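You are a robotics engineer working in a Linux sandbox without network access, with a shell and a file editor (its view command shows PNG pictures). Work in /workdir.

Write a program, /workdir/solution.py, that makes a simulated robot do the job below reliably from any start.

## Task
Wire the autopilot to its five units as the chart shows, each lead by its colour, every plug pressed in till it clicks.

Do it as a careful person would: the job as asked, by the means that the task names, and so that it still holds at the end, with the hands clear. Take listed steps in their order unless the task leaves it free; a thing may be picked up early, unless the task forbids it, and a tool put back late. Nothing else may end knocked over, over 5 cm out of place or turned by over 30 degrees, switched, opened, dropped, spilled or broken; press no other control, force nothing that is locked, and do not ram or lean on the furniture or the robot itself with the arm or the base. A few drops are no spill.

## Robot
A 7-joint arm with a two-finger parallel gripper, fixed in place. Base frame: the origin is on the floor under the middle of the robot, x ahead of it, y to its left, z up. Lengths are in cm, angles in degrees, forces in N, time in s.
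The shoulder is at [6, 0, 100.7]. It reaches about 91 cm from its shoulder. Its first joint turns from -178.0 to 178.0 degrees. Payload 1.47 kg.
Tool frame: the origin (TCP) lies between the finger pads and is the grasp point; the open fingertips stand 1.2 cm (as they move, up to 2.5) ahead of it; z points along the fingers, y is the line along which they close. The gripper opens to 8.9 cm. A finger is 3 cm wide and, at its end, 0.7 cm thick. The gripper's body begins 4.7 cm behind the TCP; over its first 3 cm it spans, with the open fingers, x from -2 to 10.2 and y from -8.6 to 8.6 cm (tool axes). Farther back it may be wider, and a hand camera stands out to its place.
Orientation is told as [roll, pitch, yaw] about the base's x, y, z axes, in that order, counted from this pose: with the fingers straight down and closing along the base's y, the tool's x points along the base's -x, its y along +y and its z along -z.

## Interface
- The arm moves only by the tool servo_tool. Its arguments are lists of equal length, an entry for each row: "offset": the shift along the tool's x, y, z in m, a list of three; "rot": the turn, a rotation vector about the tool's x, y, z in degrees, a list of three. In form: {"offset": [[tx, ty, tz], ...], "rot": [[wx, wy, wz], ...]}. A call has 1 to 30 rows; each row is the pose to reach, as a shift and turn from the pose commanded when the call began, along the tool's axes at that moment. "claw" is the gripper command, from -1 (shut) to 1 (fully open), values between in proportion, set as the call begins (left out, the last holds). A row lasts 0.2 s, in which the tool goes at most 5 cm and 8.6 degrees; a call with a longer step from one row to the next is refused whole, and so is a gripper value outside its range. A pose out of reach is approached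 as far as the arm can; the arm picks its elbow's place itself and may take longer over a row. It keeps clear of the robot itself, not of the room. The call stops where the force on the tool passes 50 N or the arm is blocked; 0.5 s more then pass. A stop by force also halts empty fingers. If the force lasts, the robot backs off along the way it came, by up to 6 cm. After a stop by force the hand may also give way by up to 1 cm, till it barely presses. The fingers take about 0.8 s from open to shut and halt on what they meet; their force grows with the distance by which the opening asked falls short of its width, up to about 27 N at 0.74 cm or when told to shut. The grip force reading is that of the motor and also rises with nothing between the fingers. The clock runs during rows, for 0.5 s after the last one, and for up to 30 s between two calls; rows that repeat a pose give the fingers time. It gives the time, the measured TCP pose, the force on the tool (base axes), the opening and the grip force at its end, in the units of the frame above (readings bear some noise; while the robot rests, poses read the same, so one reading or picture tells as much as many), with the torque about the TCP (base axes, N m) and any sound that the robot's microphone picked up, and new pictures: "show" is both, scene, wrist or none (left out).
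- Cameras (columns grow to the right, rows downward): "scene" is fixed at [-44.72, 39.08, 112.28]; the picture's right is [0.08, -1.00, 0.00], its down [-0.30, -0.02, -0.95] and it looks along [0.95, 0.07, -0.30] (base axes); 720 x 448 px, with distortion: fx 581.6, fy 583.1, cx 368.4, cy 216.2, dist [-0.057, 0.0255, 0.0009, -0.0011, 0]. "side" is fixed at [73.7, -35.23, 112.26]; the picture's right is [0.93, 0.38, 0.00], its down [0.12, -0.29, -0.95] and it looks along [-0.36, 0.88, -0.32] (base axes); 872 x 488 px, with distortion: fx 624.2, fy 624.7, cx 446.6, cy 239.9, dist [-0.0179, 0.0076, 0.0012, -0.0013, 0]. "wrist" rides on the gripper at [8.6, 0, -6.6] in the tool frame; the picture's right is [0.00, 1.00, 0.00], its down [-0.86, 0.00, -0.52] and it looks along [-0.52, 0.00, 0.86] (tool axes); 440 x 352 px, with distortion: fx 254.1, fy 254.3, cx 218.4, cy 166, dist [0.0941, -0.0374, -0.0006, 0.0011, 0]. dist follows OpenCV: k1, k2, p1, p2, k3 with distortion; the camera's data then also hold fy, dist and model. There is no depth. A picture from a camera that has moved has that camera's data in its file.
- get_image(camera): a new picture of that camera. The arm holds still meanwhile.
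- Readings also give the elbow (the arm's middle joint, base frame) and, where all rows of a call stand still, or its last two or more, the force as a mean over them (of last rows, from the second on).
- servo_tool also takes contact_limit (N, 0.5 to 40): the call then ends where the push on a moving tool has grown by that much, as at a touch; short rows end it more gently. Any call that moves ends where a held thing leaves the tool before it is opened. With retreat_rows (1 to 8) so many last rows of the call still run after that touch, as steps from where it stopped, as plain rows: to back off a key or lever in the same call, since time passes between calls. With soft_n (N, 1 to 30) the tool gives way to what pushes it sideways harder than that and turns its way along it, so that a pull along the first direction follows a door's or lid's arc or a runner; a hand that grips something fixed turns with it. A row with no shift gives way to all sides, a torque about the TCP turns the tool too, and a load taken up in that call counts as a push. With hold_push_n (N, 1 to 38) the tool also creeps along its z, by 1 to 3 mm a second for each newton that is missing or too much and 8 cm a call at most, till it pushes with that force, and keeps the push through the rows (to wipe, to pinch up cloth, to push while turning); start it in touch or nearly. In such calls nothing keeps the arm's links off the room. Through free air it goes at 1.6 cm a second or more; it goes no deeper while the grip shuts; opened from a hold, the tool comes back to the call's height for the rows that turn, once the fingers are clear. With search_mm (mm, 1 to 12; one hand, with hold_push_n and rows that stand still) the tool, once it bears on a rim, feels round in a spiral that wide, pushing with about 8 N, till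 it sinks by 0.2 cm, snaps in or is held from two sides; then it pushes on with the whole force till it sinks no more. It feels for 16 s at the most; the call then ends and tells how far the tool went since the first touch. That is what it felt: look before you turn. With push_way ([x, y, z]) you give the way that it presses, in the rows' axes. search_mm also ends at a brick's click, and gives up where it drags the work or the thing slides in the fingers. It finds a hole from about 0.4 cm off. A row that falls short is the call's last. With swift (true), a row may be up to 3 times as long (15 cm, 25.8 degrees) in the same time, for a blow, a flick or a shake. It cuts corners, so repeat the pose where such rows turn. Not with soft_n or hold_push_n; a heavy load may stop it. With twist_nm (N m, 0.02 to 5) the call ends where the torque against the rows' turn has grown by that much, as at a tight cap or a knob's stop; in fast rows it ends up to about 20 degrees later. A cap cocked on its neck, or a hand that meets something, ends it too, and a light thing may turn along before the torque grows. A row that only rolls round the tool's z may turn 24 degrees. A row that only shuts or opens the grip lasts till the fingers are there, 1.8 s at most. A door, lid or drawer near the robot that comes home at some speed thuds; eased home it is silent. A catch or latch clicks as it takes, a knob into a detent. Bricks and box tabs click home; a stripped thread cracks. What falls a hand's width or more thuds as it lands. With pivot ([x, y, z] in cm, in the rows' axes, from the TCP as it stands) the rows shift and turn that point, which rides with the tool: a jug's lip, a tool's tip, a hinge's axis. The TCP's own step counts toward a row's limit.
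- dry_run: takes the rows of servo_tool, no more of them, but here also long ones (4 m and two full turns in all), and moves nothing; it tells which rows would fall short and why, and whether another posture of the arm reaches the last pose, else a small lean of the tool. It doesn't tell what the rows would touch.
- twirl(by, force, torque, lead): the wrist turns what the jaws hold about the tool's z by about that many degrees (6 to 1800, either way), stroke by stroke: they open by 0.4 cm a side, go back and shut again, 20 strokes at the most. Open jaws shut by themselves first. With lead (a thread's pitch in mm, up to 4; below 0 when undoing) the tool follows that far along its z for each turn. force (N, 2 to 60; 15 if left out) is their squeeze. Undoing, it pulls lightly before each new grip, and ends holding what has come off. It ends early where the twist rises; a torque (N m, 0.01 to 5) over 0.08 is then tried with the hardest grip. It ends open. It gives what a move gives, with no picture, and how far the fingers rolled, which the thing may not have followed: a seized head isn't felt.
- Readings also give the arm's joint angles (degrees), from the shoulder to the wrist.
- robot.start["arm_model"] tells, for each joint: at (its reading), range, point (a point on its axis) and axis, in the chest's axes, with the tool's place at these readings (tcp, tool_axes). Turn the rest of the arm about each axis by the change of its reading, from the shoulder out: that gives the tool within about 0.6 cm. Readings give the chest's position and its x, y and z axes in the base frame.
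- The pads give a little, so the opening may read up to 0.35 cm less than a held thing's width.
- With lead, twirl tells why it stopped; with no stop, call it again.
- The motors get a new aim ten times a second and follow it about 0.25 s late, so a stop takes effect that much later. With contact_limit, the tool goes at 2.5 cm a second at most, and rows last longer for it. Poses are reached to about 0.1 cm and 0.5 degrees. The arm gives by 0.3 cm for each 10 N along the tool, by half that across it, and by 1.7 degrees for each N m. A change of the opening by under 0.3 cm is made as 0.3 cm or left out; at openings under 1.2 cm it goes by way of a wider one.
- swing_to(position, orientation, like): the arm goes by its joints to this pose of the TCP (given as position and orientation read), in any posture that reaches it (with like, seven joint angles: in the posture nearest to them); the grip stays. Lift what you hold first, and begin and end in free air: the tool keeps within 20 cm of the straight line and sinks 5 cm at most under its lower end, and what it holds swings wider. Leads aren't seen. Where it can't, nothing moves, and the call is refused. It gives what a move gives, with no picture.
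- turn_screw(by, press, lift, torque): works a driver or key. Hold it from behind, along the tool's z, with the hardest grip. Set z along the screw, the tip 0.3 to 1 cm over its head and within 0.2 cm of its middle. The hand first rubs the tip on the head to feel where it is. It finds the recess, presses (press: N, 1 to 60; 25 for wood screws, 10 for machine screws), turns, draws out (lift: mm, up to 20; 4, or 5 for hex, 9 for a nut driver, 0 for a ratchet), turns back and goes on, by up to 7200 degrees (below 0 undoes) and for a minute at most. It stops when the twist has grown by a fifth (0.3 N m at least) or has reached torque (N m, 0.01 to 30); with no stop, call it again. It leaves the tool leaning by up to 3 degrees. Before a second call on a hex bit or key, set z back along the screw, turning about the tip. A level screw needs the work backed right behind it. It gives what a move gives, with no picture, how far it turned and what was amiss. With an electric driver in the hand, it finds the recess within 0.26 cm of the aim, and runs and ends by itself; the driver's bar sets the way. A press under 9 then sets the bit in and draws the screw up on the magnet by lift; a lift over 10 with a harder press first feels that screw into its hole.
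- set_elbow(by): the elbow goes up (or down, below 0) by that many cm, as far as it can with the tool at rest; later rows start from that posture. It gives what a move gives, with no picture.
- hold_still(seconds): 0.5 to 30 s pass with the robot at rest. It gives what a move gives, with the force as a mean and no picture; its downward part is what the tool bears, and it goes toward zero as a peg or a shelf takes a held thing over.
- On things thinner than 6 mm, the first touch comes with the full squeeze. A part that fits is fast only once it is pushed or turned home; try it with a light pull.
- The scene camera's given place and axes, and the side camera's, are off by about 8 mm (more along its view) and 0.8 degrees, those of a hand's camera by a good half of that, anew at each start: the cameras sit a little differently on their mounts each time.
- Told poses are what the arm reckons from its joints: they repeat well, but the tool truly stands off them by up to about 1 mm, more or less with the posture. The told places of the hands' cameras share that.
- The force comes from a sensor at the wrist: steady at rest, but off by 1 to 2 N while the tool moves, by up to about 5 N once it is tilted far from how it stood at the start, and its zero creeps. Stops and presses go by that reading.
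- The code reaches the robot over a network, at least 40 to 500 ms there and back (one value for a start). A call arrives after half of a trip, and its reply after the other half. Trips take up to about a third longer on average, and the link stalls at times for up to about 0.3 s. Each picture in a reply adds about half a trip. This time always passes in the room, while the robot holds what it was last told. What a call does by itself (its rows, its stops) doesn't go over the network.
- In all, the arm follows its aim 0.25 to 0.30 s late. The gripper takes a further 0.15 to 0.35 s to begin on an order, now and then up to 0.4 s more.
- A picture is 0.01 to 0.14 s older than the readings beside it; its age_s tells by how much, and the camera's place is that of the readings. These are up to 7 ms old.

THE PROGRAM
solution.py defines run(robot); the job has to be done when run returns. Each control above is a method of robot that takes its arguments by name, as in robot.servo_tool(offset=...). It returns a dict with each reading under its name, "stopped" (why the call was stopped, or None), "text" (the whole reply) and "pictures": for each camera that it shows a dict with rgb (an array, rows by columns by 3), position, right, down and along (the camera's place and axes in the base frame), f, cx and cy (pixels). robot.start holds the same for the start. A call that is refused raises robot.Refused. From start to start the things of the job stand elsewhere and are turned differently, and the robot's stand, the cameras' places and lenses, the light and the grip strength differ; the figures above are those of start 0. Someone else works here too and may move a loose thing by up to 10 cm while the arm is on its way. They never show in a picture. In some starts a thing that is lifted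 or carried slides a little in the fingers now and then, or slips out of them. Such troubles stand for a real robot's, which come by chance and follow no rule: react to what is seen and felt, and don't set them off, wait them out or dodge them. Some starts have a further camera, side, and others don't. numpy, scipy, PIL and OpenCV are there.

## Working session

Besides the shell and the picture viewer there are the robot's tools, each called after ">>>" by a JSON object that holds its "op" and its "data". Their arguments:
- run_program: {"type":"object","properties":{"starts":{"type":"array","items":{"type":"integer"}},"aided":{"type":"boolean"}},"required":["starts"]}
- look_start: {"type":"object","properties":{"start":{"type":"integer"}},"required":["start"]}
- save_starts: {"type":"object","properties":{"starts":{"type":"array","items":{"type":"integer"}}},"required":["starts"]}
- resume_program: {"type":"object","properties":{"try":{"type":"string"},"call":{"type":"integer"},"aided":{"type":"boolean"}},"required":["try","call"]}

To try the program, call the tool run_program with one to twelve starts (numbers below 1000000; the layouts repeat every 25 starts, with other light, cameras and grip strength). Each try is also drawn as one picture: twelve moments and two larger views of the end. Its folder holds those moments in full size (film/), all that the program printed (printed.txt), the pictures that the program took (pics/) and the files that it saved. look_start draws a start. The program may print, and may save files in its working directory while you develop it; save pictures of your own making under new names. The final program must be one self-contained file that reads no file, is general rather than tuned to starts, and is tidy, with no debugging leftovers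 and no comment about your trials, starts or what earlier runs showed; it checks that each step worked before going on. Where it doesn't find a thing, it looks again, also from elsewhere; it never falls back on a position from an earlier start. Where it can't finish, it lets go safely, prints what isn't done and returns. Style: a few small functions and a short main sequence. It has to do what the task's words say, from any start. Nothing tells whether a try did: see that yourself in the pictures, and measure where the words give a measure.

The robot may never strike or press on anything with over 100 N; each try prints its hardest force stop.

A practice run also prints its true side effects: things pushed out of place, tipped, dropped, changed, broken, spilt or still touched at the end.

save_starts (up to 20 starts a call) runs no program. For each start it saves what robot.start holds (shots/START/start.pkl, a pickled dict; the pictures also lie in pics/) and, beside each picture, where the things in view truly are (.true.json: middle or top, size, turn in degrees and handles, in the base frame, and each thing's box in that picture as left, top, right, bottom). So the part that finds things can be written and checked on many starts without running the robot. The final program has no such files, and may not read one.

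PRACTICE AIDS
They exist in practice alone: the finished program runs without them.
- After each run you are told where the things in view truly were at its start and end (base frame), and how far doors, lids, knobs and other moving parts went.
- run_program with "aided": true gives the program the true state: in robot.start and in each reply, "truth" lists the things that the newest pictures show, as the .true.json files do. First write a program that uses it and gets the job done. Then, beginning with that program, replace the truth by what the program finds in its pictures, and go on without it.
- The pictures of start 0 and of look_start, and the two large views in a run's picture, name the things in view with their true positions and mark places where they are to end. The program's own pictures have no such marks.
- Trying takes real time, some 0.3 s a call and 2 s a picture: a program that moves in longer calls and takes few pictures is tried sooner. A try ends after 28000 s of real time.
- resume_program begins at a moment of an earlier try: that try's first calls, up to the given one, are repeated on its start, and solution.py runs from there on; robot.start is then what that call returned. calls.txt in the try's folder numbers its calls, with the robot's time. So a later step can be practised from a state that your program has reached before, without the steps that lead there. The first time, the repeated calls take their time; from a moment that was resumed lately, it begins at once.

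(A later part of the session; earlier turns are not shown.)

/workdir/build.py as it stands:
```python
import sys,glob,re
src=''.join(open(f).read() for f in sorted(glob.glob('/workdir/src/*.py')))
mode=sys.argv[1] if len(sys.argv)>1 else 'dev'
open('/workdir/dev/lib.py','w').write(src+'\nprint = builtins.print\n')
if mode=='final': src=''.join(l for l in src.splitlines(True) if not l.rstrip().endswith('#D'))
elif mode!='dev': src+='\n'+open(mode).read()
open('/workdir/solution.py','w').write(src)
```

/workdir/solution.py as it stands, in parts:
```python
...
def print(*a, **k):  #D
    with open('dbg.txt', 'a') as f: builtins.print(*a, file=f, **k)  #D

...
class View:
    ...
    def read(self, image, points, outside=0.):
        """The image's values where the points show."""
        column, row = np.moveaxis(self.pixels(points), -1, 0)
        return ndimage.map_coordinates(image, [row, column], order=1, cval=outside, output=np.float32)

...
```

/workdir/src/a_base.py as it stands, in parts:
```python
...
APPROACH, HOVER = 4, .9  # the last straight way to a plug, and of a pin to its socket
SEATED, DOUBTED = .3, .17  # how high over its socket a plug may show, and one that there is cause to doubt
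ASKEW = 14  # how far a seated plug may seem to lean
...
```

```bash
cd /workdir && grep -h -E "lifts|LIFTED" runs/05[5-8]_*/dbg.txt | tr ' ' '\n' | grep -E "^[0-9]+/" | cut -d/ -f2 | sort -n | uniq -c | tail -25; grep -H -E "lifts|LIFTED" runs/05[5-8]_*/dbg.txt | grep -E "/0\.(1[89]|[2-9])" | cut -c1-220; grep -n -B12 -A6 FORCE runs/058_start393/dbg.txt | cut -c1-200
```

```text
      4 -0.20
      1 -0.14
      2 -0.10
      1 -0.08
      8 -0.06
     11 -0.04
     41 -0.02
     69 -0.00
     86 0.02
     94 0.04
     75 0.06
     45 0.08
     19 0.10
      3 0.12
      4 0.14
      6 0.16
      1 0.18
      1 0.20
      1 0.22
      4 0.24
      1 0.32
runs/055_start341/dbg.txt:  LIFTED 10 b0 5/0.06 b1 7/0.08 r0 5/0.08 r1 6/0.06 w0 5/0.04 w1 8/0.22 y0 5/0.06 y1 8/0.08 ['w1', 'b1']
runs/055_start346/dbg.txt:  LIFTED 10 b1 8/0.04 g0 5/-0.02 g1 7/-0.02 r0 5/0.24 r1 7/0.02 w0 5/0.02 w1 7/-0.04 y0 5/0.02 y1 10/-0.04 ['r0']
runs/055_start348/dbg.txt:  LIFTED 10 b0 5/0.06 b1 8/0.20 g0 5/0.02 g1 7/0.04 r0 5/0.04 r1 7/0.04 w0 5/-0.00 w1 7/-0.02 y0 6/0.08 y1 10/-0.02 ['b1']
runs/055_start348/dbg.txt:  LIFTED 10 b0 5/0.24 b1 8/0.08 g0 5/0.02 g1 7/0.06 r0 5/0.06 r1 7/0.06 w0 5/0.02 w1 7/-0.00 y0 6/0.08 y1 10/-0.00 ['b0']
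runs/057_start353/dbg.txt:  LIFTED 10 b0 5/0.08 b1 7/0.10 g0 5/-0.00 g1 8/0.16 r0 5/0.04 r1 7/0.02 w0 5/-0.02 w1 8/-0.00 y0 8/0.18 y1 10/0.32 ['y1']
runs/057_start353/dbg.txt:  LIFTED 10 b0? 5/0.06 b1? 7/0.10 g0? 5/0.02 g1? 8/0.16 r0? 5/0.02 r1? 7/0.02 w0? 5/-0.00 w1? 8/-0.02 y0? 8/0.24 y1? 10/-0.10 ['y0']
runs/058_start393/dbg.txt:   lifts 10 b0 5/0.06 b1 8/0.06 g0 5/-0.00 g1 7/0.02 r0 5/0.24 r1 7/0.06 w0 5/-0.00 w1 8/-0.00 y0? 4/0.04 y1 10/0.04 []
52-   grip 1.12 [-0.02 -0.01  0.07] true[-0.04 -0.    0.22] tilt 90 vs 90
53-   then c7 g2 a19A b1 w1.2 at[29 13] y3 dip-0 roll0
54-   wind 107.0 [-34. 107.] 15.0
55-   hover 1.12 true[-0.08  0.02  0.24] tilt 1 vs 0
56-   felt [ 0.21 -0.63]
57-   press 22 True [-0.04  0.   -0.75] 0.19
58-red 0 plan c10 g2 a60B b1 w1.2 at[-30  -1] y15 dip-0 roll0 rest[-31   6] y-53 move none t 862.5 n 74
59-   ready 0.96 0.96 [ 0.   -0.02 -0.06] true[-0.04 -0.03  0.05] tilt 90 vs 90
60-   grip 1.2 [-0.   -0.01 -0.04] true[-0.04 -0.01  0.05] tilt 90 vs 90
61-   then c10 g2 a60B b1 w1.2 at[-30  -1] y15 dip-0 roll0 rest[-31   6] y64
62-   hover 1.2 true[0.03 0.06 0.04] tilt 1 vs 0
63-   felt [-0.01 -0.22]
64:   FORCE ol passed its  935.8 [-16.  -5.   6.]
65-   press 22 True [ 0.01 -0.03 -0.8 ] 0.01
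66-red 1 plan c9 g1 a14A b-1 w1.2 at[-29   5] y176 dip-0 roll-0 move none t 966.5 n 81
67-   ready 0.95 0.98 [ 0.    0.   -0.15] true[-0.04  0.02  0.26] tilt 90 vs 90
68-   grip 1.12 [-0.04 -0.02  0.  ] true[-0.04 -0.01  0.26] tilt 90 vs 90
69-   then c9 g1 a14A b-1 w1.2 at[-29   5] y176 dip-0 roll-0
70-   wind 130.0 [ 34. -35.] 15.0
```

```bash
cd /workdir && cat src/g_plan.py
```

```text
# ---------------------------------------------------------------- choosing grips and ways

# plug: its pose as it lies; held: its pose in the tool's frame once gripped, y along the closing line;
# across: its size between the pads; bend: the side, along that y, to which its cord curves.
Grip = namedtuple('Grip', 'cost plug tool held opening across bend')
# The slopes at which a plug is gripped for plugging, by the camera's side: that of its cord, or of its pin.
SLOPES = {-1: (14, 19, 23, 28, 35, 43), 1: (55, 50, 60, 45)}


def fouling(cords, tool, width):
    """About how many cm of cord lie where the fingers go, and how many in the bulk of the hand."""
    local = carry(inv(tool), cords)
    local = local[norm(local - (0, 0, -5)) < 14]
    balls = hand_balls(width)
    balls = balls[balls[:, 3] > 0]
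    fingers = (abs(local - (0, 0, .3)) < (1.6, width / 2 + .9, 2.3)).all(1)
    return np.array([fingers.sum(), (norm(local[:, None] - balls[:, :3]) < balls[:, 3]).any(1).sum()]) / 45


def plug_in_hand(slope, camera_side, depth):
    """A plug's pose in the tool's frame. slope: the fingers' angle off its normal, toward its pin;
    depth: how far the pads' lowest corner reaches past its axis. The pads end just behind its face."""
    cos, sin = np.cos(np.radians(slope)), np.sin(np.radians(slope))
    tool = aimed((0, 0, 0), (-cos, 0, sin), camera_side * np.array([sin, 0, cos]))
    corners = carry(tool, [(-1.5, 0, TIP), (1.5, 0, TIP)])
    tool[:3, 3] = -depth - corners[:, 0].min(), 0, -FACE_CLEAR - corners[:, 2].max()
    return inv(tool)


def contact(slope, depth):
    """How much of the plug's length the pads bear on."""
    corner, tan = FACE_CLEAR + 3 * np.cos(np.radians(slope)), np.tan(np.radians(abs(slope) + .1))
    return min(corner + depth * tan, 2.3) - max(corner - depth / tan, FACE_CLEAR)


def grip_frames(link, plug):
    """The ways to set the closing line across a plug: the plug's frame turned so, and its size between the pads."""
    wide, thick = link.body
    if thick:
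        frames = [(plug @ turn(z=roll), thick if roll % 180 else wide) for roll in range(0, 360, 90)]
    else:
        frames = [(aimed(plug[:3, 3], plug[:3, 2], NEARLY_UP) @ turn(z=roll), wide) for roll in range(0, 360, 20)]
    return frames if plug[2, 2] < STANDING else [max(frames, key=lambda f: f[0][2, 0])]


def squared(tool, plug):
    """A plug's pose in the tool's frame once the jaws have centred and squared it."""
    local = inv(tool) @ plug
    x, _, z, middle = (local @ pose(-UP * BODY / 2))[:3].T * (1, 0, 1)
    return aimed(middle + unit(z) * BODY / 2, z, x)


def grips(world, link, plug, loosely=False):
    """The grips on a plug that the hand has room for. loosely: also those that are only fit to move it."""
    own = carry(inv(plug), world.leads[link])
    cords = np.vstack([world.cords(link), world.leads[link][(norm(own[:, :2]) > 1.4) | (abs(own[:, 2] + 3) > 4.5)]])
    shapes = [(slope, side, 0, 0) for side in SLOPES for slope in SLOPES[side]]
    if loosely:
        shapes = list(product((-40, -20, 0, 20, 40), (1, -1), (0, -18, 18, -33, 33), (0, -16, 16)))
    depths = np.arange(1.3, -.2 if loosely else .42, -.04)
    way_in = np.array([pose(-back * UP) for back in np.linspace(.3, APPROACH, 12)])
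    for (slope, camera_side, skew, roll), (frame, across) in product(shapes, grip_frames(link, plug)):
        level = frame if plug[2, 2] < STANDING else aimed(plug[:3, 3], plug[:3, 2], UP)
        slanted = level @ pose(-UP * BODY / 2) @ turn(x=skew) @ turn(z=roll) @ pose(UP * BODY / 2)
        tools = slanted @ [pose((-depth, 0, 0)) for depth in depths] @ inv(plug_in_hand(slope, camera_side, 0))
        bend, found = np.clip(carry(inv(level), np.vstack([plug[:3, 3], world.leads[link]]))[:, 1].mean(), -1, 1), []
        for spare in (1.4, .7):
            opening = np.hypot(*link.body) + spare + abs(skew) / 25
            fits = np.flatnonzero(world.hand_room(tools, opening) > .04)
            fit = next((i for i in fits[::2] if world.hand_room(tools[i] @ way_in, opening).min() > .02), None)
            if fit is None:
                continue
            tool, depth = tools[fit], depths[fit]
            cost = (fouling(cords, tool, opening) @ (6, .5) + 1.4 - spare + (abs(skew) + abs(roll)) / 10
                    + 6 * excess(1.3 - contact(slope, max(depth, .3))) + excess(5 * (.55 - depth))
                    + sum(8 * excess(1 - norm(carry(old, -8 * UP) - carry(tool, -8 * UP)) / 5) for old in world.failed))
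            found.append(Grip(cost, frame, tool, squared(tool, level), opening, across, bend))
        if found:
            grip = min(found, key=lambda grip: grip.cost)
            if (cost := grip.cost + world.ease(grip.tool)) < 50:
                yield grip._replace(cost=cost)


def seatings(world, link, end, held, across):
    """The tool's poses with the held plug home in its socket, each with its cost, the best first."""
    leans = range(-120, 121, 15) if not link.body[1] else (0, 180) if across == link.body[0] else (90, 270)
    cords, found = world.cords(link), []
    for lean in leans:
        tool = world.home(link, end, lean) @ inv(held)
        way = np.array([tool, tool @ pose((0, 0, -APPROACH)), raised(tool, 6)])
        if world.hand_room(way, across + RELEASE).min() > 0:
            cost = world.ease(tool) + fouling(cords, tool, across + RELEASE) @ (2, .6) + excess(abs(lean) / 90)
            found.append((cost, tool))
    return sorted((seat for seat in found if seat[0] < 30), key=lambda seat: seat[0])


def usual_holds(world, link, end):
    """For each side of the camera, the first hold with which the hand has room at this socket."""
    holds = [[plug_in_hand(slope, side, .5) for slope in SLOPES[side]] for side in SLOPES]
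    return [next((held for held in some if seatings(world, link, end, held, link.body[0])), some[0]) for some in holds]


def resting_places(world, link, end, plugs, costs):
    """Of some poses on the table, those where a plug can be gripped well for this socket, each with its cost,
    the best first. Those over a case are laid on its top."""
    around = carry(np.array(plugs), grid([0], (-3, 0, 3), (2, -1, -3.5)))
    ground = world.ground(around)
    around[..., 2] += ground
    local = carry(inv(world.board), around)
    cords = world.cords(link)
    cords = cKDTree(np.vstack([cords[world.height(cords) < 8], SHOULDER]))
    among_cases = (abs(local[..., 0]).min(1) < 17) * np.where(ground.max(1) > 1, 5, 12)
    costs = (np.array(costs) + excess(2.6 - cords.query(around)[0].min(1)) + among_cases
             + excess(3.5 - world.gap(around + 3 * UP).min(1)) + 40 * np.ptp(ground, axis=1)
             + 9 * excess(-6 - local[..., 1].min(1)) + excess(abs(local[..., 0]).max(1) - 35))
    holds, found = usual_holds(world, link, end), []
    for index in np.argsort(costs)[:100]:
        plug = raised(plugs[index], ground[index].max())
        tools = plug @ inv(holds)
        ease = [world.ease(tool) for tool in tools] + 30 * excess(-world.hand_room(tools, 3.5))
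        found.append((costs[index] + min(ease.min() + 2, ease.mean()), plug))
    return sorted((place for place in found if place[0] < 40), key=lambda place: place[0])


def places_round(world, link, end):
    """Where the loose plug may lie, pointing away, while the other is in this socket."""
    socket = world.socket(link, end)
    socket[2] = world.board[2, 3] + .6
    ways = [(heading(world.front + angle), far) for angle in range(0, 360, 10) for far in (9, 13, 16, 19)]
    return resting_places(world, link, 1 - end, [aimed(socket + far * way, way, UP) for way, far in ways],
                          [((far - 15.5) / 4) ** 2 for _, far in ways])


def places_near(world, link, plug, distance):
    """Where a plug that is hard to reach may be laid instead: about this far off, and not by the lead's other plug."""
    yaw = np.angle((plug[:3, 0] + plug[:3, 2]) @ (1, 1j, 0), deg=True)
    middle = np.array([*plug[:2, 3], world.board[2, 3] + .6])
    moves = grid(*[np.arange(-21, 22, 3)] * 2, (-80, -55, -30, 0, 30, 55, 80))
    plugs = [aimed(middle + (x, y, 0), heading(yaw + twist), UP) for x, y, twist in moves]
    faces, backs = np.moveaxis(carry(np.array(plugs), [0 * UP, -17 * UP]), 1, 0)
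    costs = np.hypot(.15 * (norm(moves[:, :2]) - distance), .03 * moves[:, 2]) + excess(distance - norm(moves[:, :2]))
    costs += .3 * excess(norm((backs - SHOULDER)[:, :2]) - 56)
    for other in world.loose_places(link):
        costs += 2 * excess(5.5 - norm(faces - other)) * (norm(other - plug[:3, 3]) > 1.1)
    return resting_places(world, link, 0, plugs, costs)


def bringing(grip, tool, place):
    """The pose, turned as this one, that has the held plug at a place."""
    return pose(place - (tool @ grip.held)[:3, 3]) @ tool


def ways_by_landing(world, link, grip, seat, places):
    """The stops for a lead's first plug, each with its cost: the lead is hung over a place, the other plug is
    set down there, and the lead is drawn on to the socket. It lands best on the side to which its cord curves."""
    plug = seat @ grip.held
    side = grip.bend * plug[:3, 1]
    for (cost, place), tool in product(places, (seat, aimed((0, 0, 0), -UP, np.cross(UP, seat[:3, 1])))):
        if fouling(carry(place, grid((0, 1.4), (-2, 0, 2), (0, -2, -4))), seat, grip.across + RELEASE).any():
            continue
        steep = -(tool @ grip.held)[2, 2]
        landing = place[:3, 3] + DRAG * (place[:3, 3] - plug[:3, 3]) * (1, 1, 0)
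        hanging = 1.8 * side - 3.3 * (1 + np.sqrt(abs(1 - steep ** 2))) * plug[:3, 0] - (29.4 - 8.6 * steep) * UP
        touch = bringing(grip, tool, landing - hanging)
        lifted = between(raised(grip.tool, 10), raised(touch, 3))
        lifted = lifted[len(lifted) // 2]
        lifted[2, 3] = touch[2, 3] + 2
        stops = [raised(grip.tool, 10), lifted, raised(touch, 3), raised(touch, -1.5), raised(seat, 6)]
        cost += snagging(world, link, np.linspace(landing, plug[:3, 3] + 8 * UP, 20))
        yield cost + 10 * excess(.3 - side @ place[:3, 2]), stops, place[:3, 3]


def snagging(world, link, points):
    """How much of the other leads is near these points, which the lead's cord will sweep."""
    cords = world.cords(link)
    return (cKDTree(points).query(cords[world.height(cords) > 2.5])[0] < 1.2).sum() / 45


def sweeping(world, link, grip, stops):
    """How much of the other leads the cord sweeps on a way, between the held plug and the seated one."""
    tails = carry(np.array(through([grip.tool] + stops)) @ grip.held, [TAIL])[:, 0]
    return sum(snagging(world, link, np.linspace(tails, carry(seat, TAIL), 16).reshape(-1, 3))
               for seat in world.seats(link))


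def ways_on_tether(world, link, grip, seat):
    """The stops for a lead's second plug, round the seated one in front, behind or above, each with its cost."""
    plug = seat @ grip.held
    middle = ((grip.tool @ grip.held)[:3, 3] + plug[:3, 3]) / 2
    if norm(middle - plug[:3, 3]) < .6:
        yield 0, [], None
    droop = 3 * (grip.held[0, 2] > 0)  # with the camera on the pin's side, the slack hangs toward the socket
    for aside, height, cost in ((8, 13, droop), (-6, 14, droop + 2), (0, 17, droop + 3)):
        via = middle + aside * heading(world.front) + (height - world.height(middle)) * UP
        stops = [raised(grip.tool, height / 2), bringing(grip, seat, via), raised(seat, height - 6)]
        yield cost + sweeping(world, link, grip, stops), stops, None


def winding(world, link, grip, tools):
    """How much a way strains a lead that is seated at one end: by going far, or by turning the hand into its cord."""
    if not world.seats(link):
        return 0
    plugs = np.array([grip.tool] + tools) @ grip.held
    away = carry(plugs, [TAIL])[:, 0] - carry(world.seats(link)[0], TAIL)
    ahead = plugs[:, :3, 0] + plugs[:, :3, 2]
    angle = np.degrees(np.unwrap(np.angle((ahead @ (1, 1j, 0)) / (away @ (1, 1j, 0)))))
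    if angle[0] * np.sign(grip.bend) > 130:
        angle -= 360 * np.sign(grip.bend)
    length = norm(away) + abs(angle) / 50
    WIND[:] = abs(angle).max().round(), angle[[0, -1]].round(), length.max().round()  #D
    return (excess((abs(angle).max() - max(abs(angle[0]), 110)) / 13)
            + 3 * excess(length.max() - max(length[0] + 1, TETHER)))
WIND = []  #D


def best_run(world, link, plan, start):
    """The postures that take the hand through a plan, and their cost; None if there is no clear way."""
    grip, runs = plan.grip, []
    for long_way in (False, True):
        cost = winding(world, link, grip, through([grip.tool] + plan.stops, long_way)) + long_way
        tools = through((approach(grip) if start is None else []) + [grip.tool] + plan.stops, long_way)
        if cost < 40 and world.hand_room(np.array(tools), grip.across).min() > -.15:
            run = postures_along(world, tools, start)
            if run:
                runs.append((run[0], cost + run[1] / 3))
        if runs and runs[0][1] < 4:
            break
    return min(runs, key=lambda run: run[1], default=None)


def approach(grip):
    """The stops from high over a plug down to its grip."""
    ready = grip.tool @ pose((0, 0, -APPROACH))
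    inward = unit(SHOULDER - ready[:3, 3]) * (1, 1, 0) * np.clip(norm(SHOULDER - ready[:3, 3]) - 68, 0, 6)
    return [pose(11 * UP + inward) @ ready @ pose((0, 0, -3)), ready]


# stops: the way on from the grip; rest: where a loose plug will then lie; run: the postures on the way.
Plan = namedtuple('Plan', 'cost grip stops rest run')


def best_plan(world, link, options, start):
    """The best of the most promising plans for which the arm has a way.
    start: the arm's posture if it holds the plug already."""
    plans = []
    for plan in sorted((option for option in options if option.cost < 100), key=lambda option: option.cost)[:60]:
        if len(plans) >= 5 and (len(plans) == 12 or min(other.cost for other in plans) < plan.cost + 8):
            break
        if run := best_run(world, link, plan, start):
            plans.append(plan._replace(cost=plan.cost + run[1], run=run[0]))
    return min(plans, key=lambda plan: plan.cost, default=None)


def best_grips(world, link, plugs, loosely=False):
    return sorted((grip for plug in plugs for grip in grips(world, link, plug, loosely)), key=lambda grip: grip.cost)


def cord_pieces(world, link):
    """Frames like a plug's on the plainest pieces of the cord that lie a little way off the loose plugs."""
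    lead, pieces = world.leads[link], []
    for point in lead[abs(cKDTree(world.loose_places(link)).query(lead)[0] - 8) < 2.5]:
        near = lead[norm(lead - point) < 2]
        if len(near) > 20 and all(norm(point - carry(piece, -1.8 * UP)) > 2 for _, piece in pieces):
            spread, axes = np.linalg.eigh(np.cov(near.T))
            pieces.append((spread[1] / spread[2], aimed(near.mean(0) + 1.8 * axes[:, 2], axes[:, 2], NEARLY_UP)))
    return [piece for _, piece in sorted(pieces, key=lambda piece: piece[0])[:3]]


def plan_plugging(world, link, candidates, start=None):
    """The best way to bring a plug over the lead's next socket with one of these grips."""
    end, options = world.open_end(link), []
    places = [] if world.seats(link) else places_round(world, link, end)[:8:2]
    for grip in candidates:
        for seat_cost, seat in seatings(world, link, end, grip.held, grip.across)[:3]:
            ways = ways_on_tether(world, link, grip, seat) if world.seats(link) else \
                ways_by_landing(world, link, grip, seat, places)
            options += [Plan(grip.cost + seat_cost + cost, grip, stops + [raised(seat, HOVER + link.pin)], rest, None)
                        for cost, stops, rest in ways]
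    return best_plan(world, link, options, start)


def brushing(world, link, grip, stops):
    """How closely the hand and the held plug pass the other leads' arches on a way."""
    cords = world.cords(link)
    arches = cKDTree(np.vstack([cords[world.height(cords) > 4], SHOULDER]))
    balls = np.vstack([hand_balls(grip.across), np.c_[carry(grip.held, [link.pin * UP, TAIL]), (.6, .6)]])
    room = arches.query(carry(np.array(through(stops)), balls[:, :3]))[0] - balls[:, 3]
    return np.clip(2.5 - room.min(1), 0, 4).sum()


def ways_to_rest(world, link, grip, place):
    """The stops that lay the held plug down at a place, each with its cost: low, or higher if other leads are near."""
    tools = np.array([raised(place @ inv(grip.held), lift) for lift in np.arange(.05, 3, .1)])
    ends = grip.tool, tools[np.argmax(world.hand_room(tools, grip.opening) > .08)]
    low = world.ground(np.linspace(ends[0][:3, 3], ends[1][:3, 3], 20)).max() + 6
    for heights in ((low, low), (13, 12), (17, 14), (20, 15)):
        stops = [raised(tool, max(height - world.height(tool[:3, 3]), 2)) for tool, height in zip(ends, heights)]
        cost = sweeping(world, link, grip, stops) + brushing(world, link, grip, stops)
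        stops.append(ends[1])
        yield cost + (heights[0] - low) / 5 + 50 * (world.hand_room(np.array(stops), grip.opening).min() < 0), stops
        if cost < 1.5:
            return


def plan_moving(world, link, candidates, start=None, distance=0):
    """The best way to lay a plug where it is easier to grip, with one of these grips."""
    options, places = [], {}
    for grip in candidates:
        key = grip.plug.tobytes()
        if key not in places:
            places[key] = places_round(world, link, 1 - world.open_end(link)) if world.seats(link) else \
                places_near(world, link, grip.plug, distance)
        for cost, place in places[key][:15]:
            options += [Plan(cost + grip.cost + way_cost + world.ease(stops[-1]), grip, stops, place[:3, 3], None)
                        for way_cost, stops in ways_to_rest(world, link, grip, place)]
    return best_plan(world, link, options, start)
```

```bash
cd /workdir && sed -i 's/^SEATED, DOUBTED = .3, .17/SEATED, DOUBTED = .23, .17/' src/a_base.py && cat src/b_kin.py src/e_see.py
```

```text
# ---------------------------------------------------------------- the arm's build

SHOULDER, MAST = np.array([6, 0, 100.7]), np.array([-10, 17.])
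UPPER, FORE, HAND = np.array([5.25, 0, 29.3]), np.array([-7.75, 0, 34.25]), np.array([-7.6, 0, 24.7])
LOW, HIGH = np.array([-175, -116, -175, -3, -175, -95, -175]), np.array([175, 118, 175, 181, 175, 178, 175])
JOINT_WEIGHT = np.array([.6, 1.5, .6, 1.5, .7, 1, .5])
DOWN = turn(y=180)
MOUNT = aimed((8.6, 0, -6.6), (-.517, 0, .856), (0, 1, 0))
TIP, WIDE = 2.5, 8.87
# The hand's bulk behind the fingers, as balls: x, y, z, radius.
BULK = np.array([(0, y, z, r) for y in (-2.4, 0, 2.4) for z, r in ((-7.5, 2.9), (-10.5, 3.5), (-13.5, 3.7))]
                + [(-4.2, y, z, 1.9) for y in (-1.5, 1.5) for z in (-9.2, -11.3)]
                + [(9.1, 0, -8.5, 2.1), (6.3, 0, -10.8, 1.2), (0, 0, -18, 5), (0, 0, -24, 6)])
# One finger with its levers, y counted from the pad.
FINGER = np.array([(x, y, z, 0) for x in (-1.5, -.5, .5, 1.5) for y in (0, .7) for z in (TIP, 1.7, .8, -.4, -1.7)]
                  + [(x, 1.25, z, 0) for x in (-.85, .85) for z in (1.5, .3, -.9)]
                  + [(0, .8, -2.3, 1.4), (0, 2.3, -3.4, 1.5), (0, 3.6, -4.3, 1.6), (0, 3.2, -6.3, 1.6)])


def finger(width, side):
    return (FINGER + [0, width / 2, -1.3 * excess((width - 2) / (WIDE - 2)), 0]) * [1, side, 1, 1]


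def hand_balls(width):
    return np.vstack([finger(width, 1), finger(width, -1), BULK])


def spin(angles, axis):
    return Rotation.from_rotvec(np.outer(angles, np.eye(3)[axis])).as_matrix()


def forward(postures):
    """The tool's poses, the elbows and the wrists of a stack of postures."""
    q = np.radians(np.atleast_2d(postures)).T
    upper = spin(q[0], 2) @ spin(q[1], 1) @ spin(q[2], 2)
    fore = upper @ spin(q[3], 1)
    hand = fore @ spin(q[4], 2) @ spin(q[5], 1)
    elbow = SHOULDER + upper @ UPPER
    wrist = elbow + fore @ FORE
    tools = np.tile(np.eye(4), (len(hand), 1, 1))
    tools[:, :3, :3], tools[:, :3, 3] = hand @ spin(q[6] + np.pi, 2), wrist + hand @ HAND
    return tools, elbow, wrist


def straying(run):
    """How far one swing from a run's first posture to its last takes fingertips or camera off the run's way."""
    def marks(postures):
        return carry(forward(postures)[0], [(0, 0, TIP), (8, 0, -8)])

    way = marks(run)
    way = np.vstack([np.linspace(a, b, 3, endpoint=False) for a, b in zip(way, way[1:])])
    return norm(marks(np.linspace(run[0], run[-1], len(way), endpoint=False)) - way).max()


def inverse(tool):
    """The postures that reach a pose, found in closed form for each angle of the last joint."""
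    q7 = np.radians(np.arange(-170, 170.1, 2.5))
    hand = tool[:3, :3] @ spin(-q7 - np.pi, 2)
    reach = tool[:3, 3] - hand @ HAND - SHOULDER
    bend = (norm(reach) ** 2 - UPPER @ UPPER - FORE @ FORE) / (2 * norm(UPPER) * norm(FORE))
    q7, hand, reach, bend = (v[abs(bend) < 1] for v in (q7, hand, reach, bend))
    if not len(q7):
        return np.zeros((0, 7))
    q4 = np.arccos(bend) + np.arctan2(UPPER[0], UPPER[2]) - np.arctan2(FORE[0], FORE[2])
    elbow = spin(q4, 1)
    w, w0 = unit(reach), unit(UPPER + elbow @ FORE)
    n0 = np.cross([0, 1., 0], w0)
    along = (hand[:, :, 1] * w).sum(1)
    across = hand[:, :, 1] - along[:, None] * w + 1e-9
    cos = -(elbow[:, :, 2] * w0).sum(1) * along / ((elbow[:, :, 2] * n0).sum(1) * norm(across))
    sin = np.sqrt(np.maximum(1 - cos ** 2, 0))
    found = []
    for swivel, flip in product((1, -1), (1, -1)):
        n = cos[:, None] * unit(across) + swivel * sin[:, None] * np.cross(w, unit(across))
        upper = np.stack([n, np.cross(w, n), w], -1) @ np.stack([n0, np.cross(w0, n0), w0], -2)
        rest = np.swapaxes(upper @ elbow, 1, 2) @ hand
        found.append(np.c_[np.arctan2(flip * upper[:, 1, 2], flip * upper[:, 0, 2]),
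                           flip * np.arccos(np.clip(upper[:, 2, 2], -1, 1)),
                           np.arctan2(flip * upper[:, 2, 1], -flip * upper[:, 2, 0]), q4,
                           np.arctan2(-rest[:, 0, 1], rest[:, 1, 1]),
                           np.arctan2(-rest[:, 2, 0], rest[:, 2, 2]), q7][abs(cos) < 1])
    found = np.degrees(np.vstack(found))
    return found[((found > LOW + 4) & (found < HIGH - 4)).all(1)]


def excess(value):
    return np.maximum(value, 0) ** 2


def strain(postures):
    """How awkward postures are: near the mast, the robot's own body or a joint's end, or with a low elbow."""
    q = np.atleast_2d(postures)
    _, elbow, wrist = forward(q)
    upper_end = SHOULDER + spin(np.radians(q[:, 0]), 2) @ spin(np.radians(q[:, 1]), 1) @ UP * UPPER[2]
    mast = np.min([norm(p[:, :2] - MAST) for p in (upper_end, elbow, (elbow + wrist) / 2, wrist)], 0)
    return (.3 * excess(17 - mast) + .03 * excess(116 - elbow[:, 2]) + .1 * excess(88 - wrist[:, 2])
            + .03 * excess(q[:, 3] - 150) + .02 * excess(38 - q[:, 3]) + .004 * excess(15 - abs(q[:, 5]))
            + .01 * excess(abs(q[:, [0, 4, 6]]) - [140, 150, 155]).sum(1) + .001 * excess(abs(q[:, 2]) - 55)
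            + .02 * excess(-70 - q[:, 5]) + .02 * excess(q[:, 5] - 140) + .0005 * excess(abs(q[:, 4]) - 80))


def lean_and_twist(tool):
    """A pose's turn, split into the lean of the fingers and the heading of the camera's side."""
    z = tool[:3, 2]
    axis = np.cross(z, UP) + 1e-12
    lean = unit(axis) * np.arctan2(norm(axis), -z[2])
    x = Rotation.from_rotvec(-lean).as_matrix() @ tool[:3, 0]
    return lean, np.degrees(np.arctan2(x[1], x[0]))


def between(first, last, long_way=False):
    """Closely spaced poses from one pose to another, twisting the short or the long way round."""
    (lean0, twist0), (lean1, twist1) = lean_and_twist(first), lean_and_twist(last)
    twist = (twist1 - twist0 + 180) % 360 - 180
    twist -= 360 * np.sign(twist) * long_way
    shift = last[:3, 3] - first[:3, 3]
    steps = int(max(norm(shift) / 2.5, np.hypot(np.degrees(norm(lean1 - lean0)), twist) / 7.5)) + 1
    return [pose(first[:3, 3] + f * shift, Rotation.from_rotvec(lean0 + f * (lean1 - lean0)).as_matrix())
            @ turn(z=twist0 + f * twist - 180) @ DOWN for f in np.arange(1, steps + 1) / steps]


def through(stops, long_way=False):
    """Closely spaced poses through several stops; the largest twist may go the long way round."""
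    legs = list(zip(stops, stops[1:]))
    main = np.argmax([abs((lean_and_twist(a)[1] - lean_and_twist(b)[1] + 180) % 360 - 180) for a, b in legs])
    return [tool for index, leg in enumerate(legs) for tool in between(*leg, long_way and index == main)]


# ---------------------------------------------------------------- pictures

class View:
    """A picture from the hand's camera and where it was taken."""

    def __init__(self, picture, arm):
        self.arm, self.reply, self.rgb = arm, arm.reply, picture['rgb']
        self.told = pose(picture['position'], np.c_[picture['right'], picture['down'], picture['along']])
        self.focal = np.array([picture['f'], picture['fy']])
        self.centre, self.lens = np.array([picture['cx'], picture['cy']]), np.array(picture['dist'], float)
        self.tool, self.width, self.masks = arm.tool, arm.width, {}
        self.place_camera()

    def place_camera(self):
        self.camera = self.arm.drift(self.reply) @ self.told @ self.arm.mount_fix

    def pixels(self, points):
        seen = carry(inv(self.camera), points)
        x, y = np.moveaxis(np.clip(seen[..., :2] / np.maximum(seen[..., 2:], .5), -1.4, 1.4), -1, 0)
        k1, k2, p1, p2 = self.lens[:4]
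        r = x * x + y * y
        k = 1 + k1 * r + k2 * r * r
        return np.stack([x * k + 2 * p1 * x * y + p2 * (r + 2 * x * x),
                         y * k + 2 * p2 * x * y + p1 * (r + 2 * y * y)], -1) * self.focal + self.centre

    def rays(self, pixels):
        flat = cv2.undistortPoints(((pixels - self.centre) / self.focal).reshape(-1, 1, 2), np.eye(3), self.lens)
        return unit(np.c_[flat[:, 0], np.ones(len(flat))]) @ self.camera[:3, :3].T

    def on_level(self, pixels, z):
        rays, eye = self.rays(pixels), self.camera[:3, 3]
        return eye + rays * ((z - eye[2]) / rays[:, 2:])

    def read(self, image, points, outside=0.):
        """The image's values where the points show."""
        column, row = np.moveaxis(self.pixels(points), -1, 0)
        return ndimage.map_coordinates(image, [row, column], order=1, cval=outside, output=np.float32)

    def colours(self, points):
        return np.stack([self.read(channel, points, np.nan) for channel in np.moveaxis(self.rgb, -1, 0)], -1)

    def beside(self, things):
        """1 where the picture shows none of these things, each given by its corners."""
        image = np.ones(self.rgb.shape[:2], np.uint8)
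        for corners in things:
            cv2.fillConvexPoly(image, cv2.convexHull(self.pixels(corners).astype(np.int32)), 0)
        return image

    @cached_property
    def free(self):
        """1 where the fingers do not hide the room."""
        parts = [part for side in (1, -1) for part in np.split(finger(self.width, side), [-4])]
        star = np.vstack([np.eye(3), -np.eye(3)])[:, None]
        return self.beside(carry(self.tool, part[:, :3] + (part[:, 3:] + .45) * star).reshape(-1, 3) for part in parts)

    def mask(self, colour):
        """How much of this colour each pixel holds, from 0 to 1."""
        if colour not in self.masks:
            light = cv2.GaussianBlur(self.rgb / self.arm.tint, (0, 0), .5)
            total, grey = light.sum(2, keepdims=True), np.array(CHROMA['white'])
            tinge = (light - total * grey) / (total + .12)
            if colour == 'white':
                level = (light / grey).min(2) / 3
                around = cv2.medianBlur(np.uint8(np.clip(120 * level, 0, 255)), 61) / 120
                share = np.clip((level / np.maximum(around, .55) - 1.03) / .3, 0, 1)
                share *= np.clip((.04 - norm(cv2.blur(tinge, (3, 3)))) / .015, 0, 1)
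            else:
                full = CHROMA[colour] - grey
                amount = tinge @ full / (full @ full)
                stray = norm(tinge - amount[..., None] * full) / norm(full)
                slack = .17 * amount + (.07 if colour == 'yellow' else .13)  # yellow lies close to orange
                share = np.clip((amount - .2) / .5, 0, 1) * np.clip((slack - stray) / .08, 0, 1)
            if colour in ('green', 'blue'):  # these fade at their edges against orange and yellow
                warm = cv2.dilate(np.uint8(tinge[..., 0] - tinge[..., 2] > .18), np.ones((5, 5)))
                share = np.where(warm, cv2.dilate(share, np.ones((3, 3))), share)
            self.masks[colour] = share.astype(np.float32)
        return self.masks[colour]


# ---------------------------------------------------------------- the board and the chart

def guess_boards(view, table):
    """Board poses for the orange patches that have the autopilot's size."""
    orange = cv2.inRange(cv2.cvtColor(view.rgb, cv2.COLOR_RGB2HSV), (7, 150, 50), (19, 255, 255))
    _, labels, stats, _ = cv2.connectedComponentsWithStats(orange)
    for index in 1 + np.argsort(-stats[1:, 4])[:3]:
        points = view.on_level(np.argwhere(labels == index)[:, ::-1], table + 2.8)
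        (x, y), size, angle = cv2.minAreaRect(points[:, :2].astype(np.float32))
        if 11 < max(size) < 16.5 and 7.5 < min(size) < 13:
            away = np.degrees(np.arctan2(y - SHOULDER[1], x - SHOULDER[0]))
            angle += 90 * (size[0] < size[1])
            yield pose((x, y, table)) @ turn(z=away - 90 + (angle - away) % 180 - 90)


def find_hole(view, frame, hole, reach):
    """The pixel of a socket's hole near the frame's origin: a dark patch with a rim. None if not plain."""
    fine, wide, deep = 30, hole[0], hole[1] or hole[0]
    a, b, n = int((wide / 2 + .35) * fine), int((deep / 2 + .35) * fine), int(reach * fine)
    x, y = abs(np.mgrid[-a:a + 1, -b:b + 1]) / fine
    edge = np.maximum(x - wide / 2, y - deep / 2) if hole[1] else np.hypot(x, y) - wide / 2
    blur = .55 * norm(frame[:3, 3] - view.camera[:3, 3]) / view.focal[0]
    basis = np.linalg.qr(np.c_[np.ones(edge.size), ndtr(-edge / blur).ravel(), ndtr((.07 - edge) / blur).ravel()])[0]
    patch = carry(frame, grid(np.arange(-a - n, a + n + 1), np.arange(-b - n, b + n + 1), [0]) / fine)
    fitted = total = 0
    for channel in np.moveaxis(view.rgb, -1, 0):
        flat = view.read(channel, patch).reshape(2 * (a + n) + 1, -1)
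        flat -= flat.mean()
        parts = [cv2.matchTemplate(flat, k.reshape(edge.shape).astype(np.float32), cv2.TM_CCORR) for k in basis.T]
        fitted += parts[1] ** 2 + parts[2] ** 2
        total += cv2.matchTemplate(flat * flat, np.ones(edge.shape, np.float32), cv2.TM_CCORR) - parts[0] ** 2
    score = fitted / (total + 12 * edge.size)
    i, j = np.unravel_index(score.argmax(), score.shape)
    if score[i, j] < .6 or not (0 < i < 2 * n and 0 < j < 2 * n):
        return None
    peak = [.5 * (s[0] - s[2]) / (s[0] - 2 * s[1] + s[2]) for s in (score[i - 1:i + 2, j], score[i, j - 1:j + 2])]
    return view.pixels(carry(frame, np.array([i - n + peak[0], j - n + peak[1], 0]) / fine))


def find_holes(view, board, reach):
    """The sockets that a picture shows plainly, each as its place on the board and its pixel."""
    found = [(socket, find_hole(view, board @ pose(socket), link.hole, reach)) for link in LINKS
             for socket in link.sockets if view.read(view.free, carry(board, [socket]))[0] > .99]
    return np.reshape([(*socket, *pixel) for socket, pixel in found if pixel is not None], (-1, 5))


def adjust(arm, board, views, reach):
    """Fits the board's pose, the camera's seat on the hand and the joints' zeros to the holes seen."""
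    holes = [find_holes(view, board, reach) for view in views]
    if len(np.vstack(holes)) < 16:
        raise Trouble('the sockets were not found')

    def errors(v):
        arm.mount_fix, arm.zero, moved = pose(v[:3]) @ turn(*v[3:6]), v[10:], board @ pose(v[6:9]) @ turn(z=v[9])
        for view in views:
            view.place_camera()
        misses = [view.pixels(carry(moved, seen[:, :3])) - seen[:, 3:] for view, seen in zip(views, holes)]
        return np.r_[np.vstack(misses).ravel(), v[:6] / 3, v[10:] * 3]

    fit = least_squares(errors, np.zeros(17), loss='cauchy', f_scale=2.5 * reach).x
    return board @ pose(fit[6:9]) @ turn(z=fit[9]), np.median(abs(errors(fit)))


def look_round(arm, world):
    """Pictures of the sockets from low down and from many sides."""
    views = [arm.look_at(world, carry(world.board, (x, 1, 3)), world.front + side, 50, 28, 12)
             for x, sides in ((-9, (-120, -70, -25, 25, 70)), (9, (-70, -25, 25, 70, 120))) for side in sides]
    return [view for view in views if view]


def plate_colour(board, views):
    """The colour of the plate where it is well lit, at its middling brightness."""
    plate = carry(board, grid((-10.5, -9, 9, 10.5), np.arange(-4, 11), [.6]))
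    seen = np.vstack([view.colours(plate) for view in views])
    middling = np.nanmedian(norm(seen))
    return middling * np.median(unit(seen[norm(seen) > middling]), 0)


def measure_board(arm, guess):
    """Looks at the board from several sides and returns its exact pose."""
    world = World(guess)
    shots = ((0, 0, 8, 28), (0, 0, 35, 21), (-10, -70, 30, 21), (-10, 20, 10, 20), (-6, 80, 35, 22),
             (10, 70, 30, 21), (10, -20, 10, 20), (6, -80, 35, 22))
    views = [arm.look_at(world, carry(guess, (x, 0, 3)), world.front + side, slant, distance, 7)
             for x, side, slant, distance in shots]
    views = [view for view in views if view]
    places = [seen[:3, 3] for view in views for seen in guess_boards(view, guess[2, 3])]
    guess = pose(np.median(places + [guess[:3, 3]], 0), guess[:3, :3])
    for reach in (1.8, .8):
        guess, error = adjust(arm, guess, views, reach)
    if error > .8:
        raise Trouble('the sockets do not match the board')
    arm.tint = plate_colour(guess, views)
    print('board', len(views), error.round(2), arm.tint, guess[:3, 3], arm.zero)  #D
    views += look_round(arm, World(guess))
    for reach in (.6, .3):
        guess, error = adjust(arm, guess, views, reach)
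    print('board', len(views), error.round(2), arm.tint, guess[:3, 3], arm.zero)  #D
    return guess


def find_board(arm):
    """Sweeps the hand's camera over the bench till the board is found."""
    for bearing in (45, 75, 15, 105, -15, 45):
        if not arm.swing(np.array([bearing, -10, 0, 110, 0, 62, 0.])):
            continue
        for guess in guess_boards(arm.look(), BENCH_HEIGHT):
            try:
                return World(measure_board(arm, guess))
            except Trouble:
                arm.zero, arm.mount_fix = np.zeros(7), np.eye(4)
    raise Trouble('the board was not found')


def fit_chart(world, view):
    """The chart's pose, how well its drawing matches, and how much of each colour each of its lines holds."""
    def on_face(points):
        return np.c_[np.array(points)[:, 0], np.zeros(len(points)), np.array(points)[:, 1]]

    rim = np.array([p for p in grid(*[np.linspace(-1, 1, 7)] * 2) if abs(p).max() == 1])
    inside, outside = (on_face(rim * (np.array([6.8, 5.8]) + margin) + (0, 12)) for margin in (-.5, .5))
    lines = [on_face(np.linspace(*link.line, 8)) for link in LINKS]
    orange = view.mask('paper orange')
    inked = np.max([view.mask(colour) for colour in COLOURS[:4]], 0) * (1 - orange)
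    best, marks = np.array([0, 22, 0.]), ((1, orange, inside), (-1, orange, outside), (1, inked, np.vstack(lines)))
    for step, count in ((1.3, 15), (.5, 4), (.2, 4)):
        tries = best + grid(*[np.arange(-count, count + 1)] * 3) * step * (1, .7, 1.5)
        faces = np.tile(np.eye(4), (len(tries), 1, 1))
        faces[:, :3, :3], faces[:, :2, 3] = spin(np.radians(tries[:, 2]), 2), tries[:, :2]
        faces = world.board @ faces @ turn(x=-CHART_LEAN)
        score = sum(sign * view.read(cv2.GaussianBlur(image, (0, 0), 3 * step), carry(faces, points)).mean(1)
                    for sign, image, points in marks)
        best, face = tries[score.argmax()], faces[score.argmax()]
    shares = [[view.read(view.mask(colour), carry(face, line)).mean() for colour in COLOURS] for line in lines]
    return face, score.max(), np.array(shares)


def read_chart(arm, world):
    """Finds where the chart stands and which colour it gives to each unit."""
    for x, side, distance in ((2, 0, 40), (-8, 25, 44), (12, -25, 44), (2, 0, 48)):
        view = arm.look_at(world, carry(world.board, (x, 22, 12)), world.front + side, 55, distance)
        if view:
            face, score, shares = fit_chart(world, view)
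            links, colours = linear_sum_assignment(-shares)
            if score > .8 and np.sort(shares[links, colours])[1] > .4:
                world.chart, world.colour = face, {link: COLOURS[c] for link, c in zip(LINKS, colours)}
                return
    raise Trouble('the chart could not be read')
```

```bash
cd /workdir && python3 build.py final && wc solution.py && awk 'length>120{print FILENAME": "FNR": "length}' solution.py; grep -n -E "#D|DBG|LOG|TAG|FITS|WIND|truth|pickle|open\(" solution.py; python3 - <<'E'
import ast,re
s=open('/workdir/solution.py').read()
t=ast.parse(s)
defs=set()
for n in ast.walk(t):
    if isinstance(n,(ast.FunctionDef,ast.ClassDef)): defs.add(n.name)
    if isinstance(n,ast.Import): defs|={(a.asname or a.name) for a in n.names}
    if isinstance(n,ast.ImportFrom): defs|={(a.asname or a.name) for a in n.names}
for n in t.body:
    if isinstance(n,ast.Assign):
        for x in ast.walk(n):
            if isinstance(x,ast.Name) and isinstance(x.ctx,ast.Store): defs.add(x.id)
print([d for d in defs if len(re.findall(r'\b'+d+r'\b',s))<2])
# unused locals/args
for f in ast.walk(t):
    if isinstance(f,ast.FunctionDef):
        st={x.id for x in ast.walk(f) if isinstance(x,ast.Name) and isinstance(x.ctx,ast.Store)}|{a.arg for a in f.args.args}
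        ld={x.id for x in ast.walk(f) if isinstance(x,ast.Name) and isinstance(x.ctx,ast.Load)}
        u=st-ld-{'_','self'}
        if u: print(f.name,u)
# undefined names
import builtins
allstore={x.id for x in ast.walk(t) if isinstance(x,ast.Name) and isinstance(x.ctx,ast.Store)}|defs|{a.arg for f in ast.walk(t) if isinstance(f,(ast.FunctionDef,ast.Lambda)) for a in f.args.args+([f.args.vararg] if f.args.vararg else [])+([f.args.kwarg] if f.args.kwarg else [])}|{h.name for h in ast.walk(t) if isinstance(h,ast.ExceptHandler)}
print({x.id for x in ast.walk(t) if isinstance(x,ast.Name) and isinstance(x.ctx,ast.Load)}-allstore-set(dir(builtins)))
E
```

```text
 1642 11054 83064 solution.py
[]
set()
```

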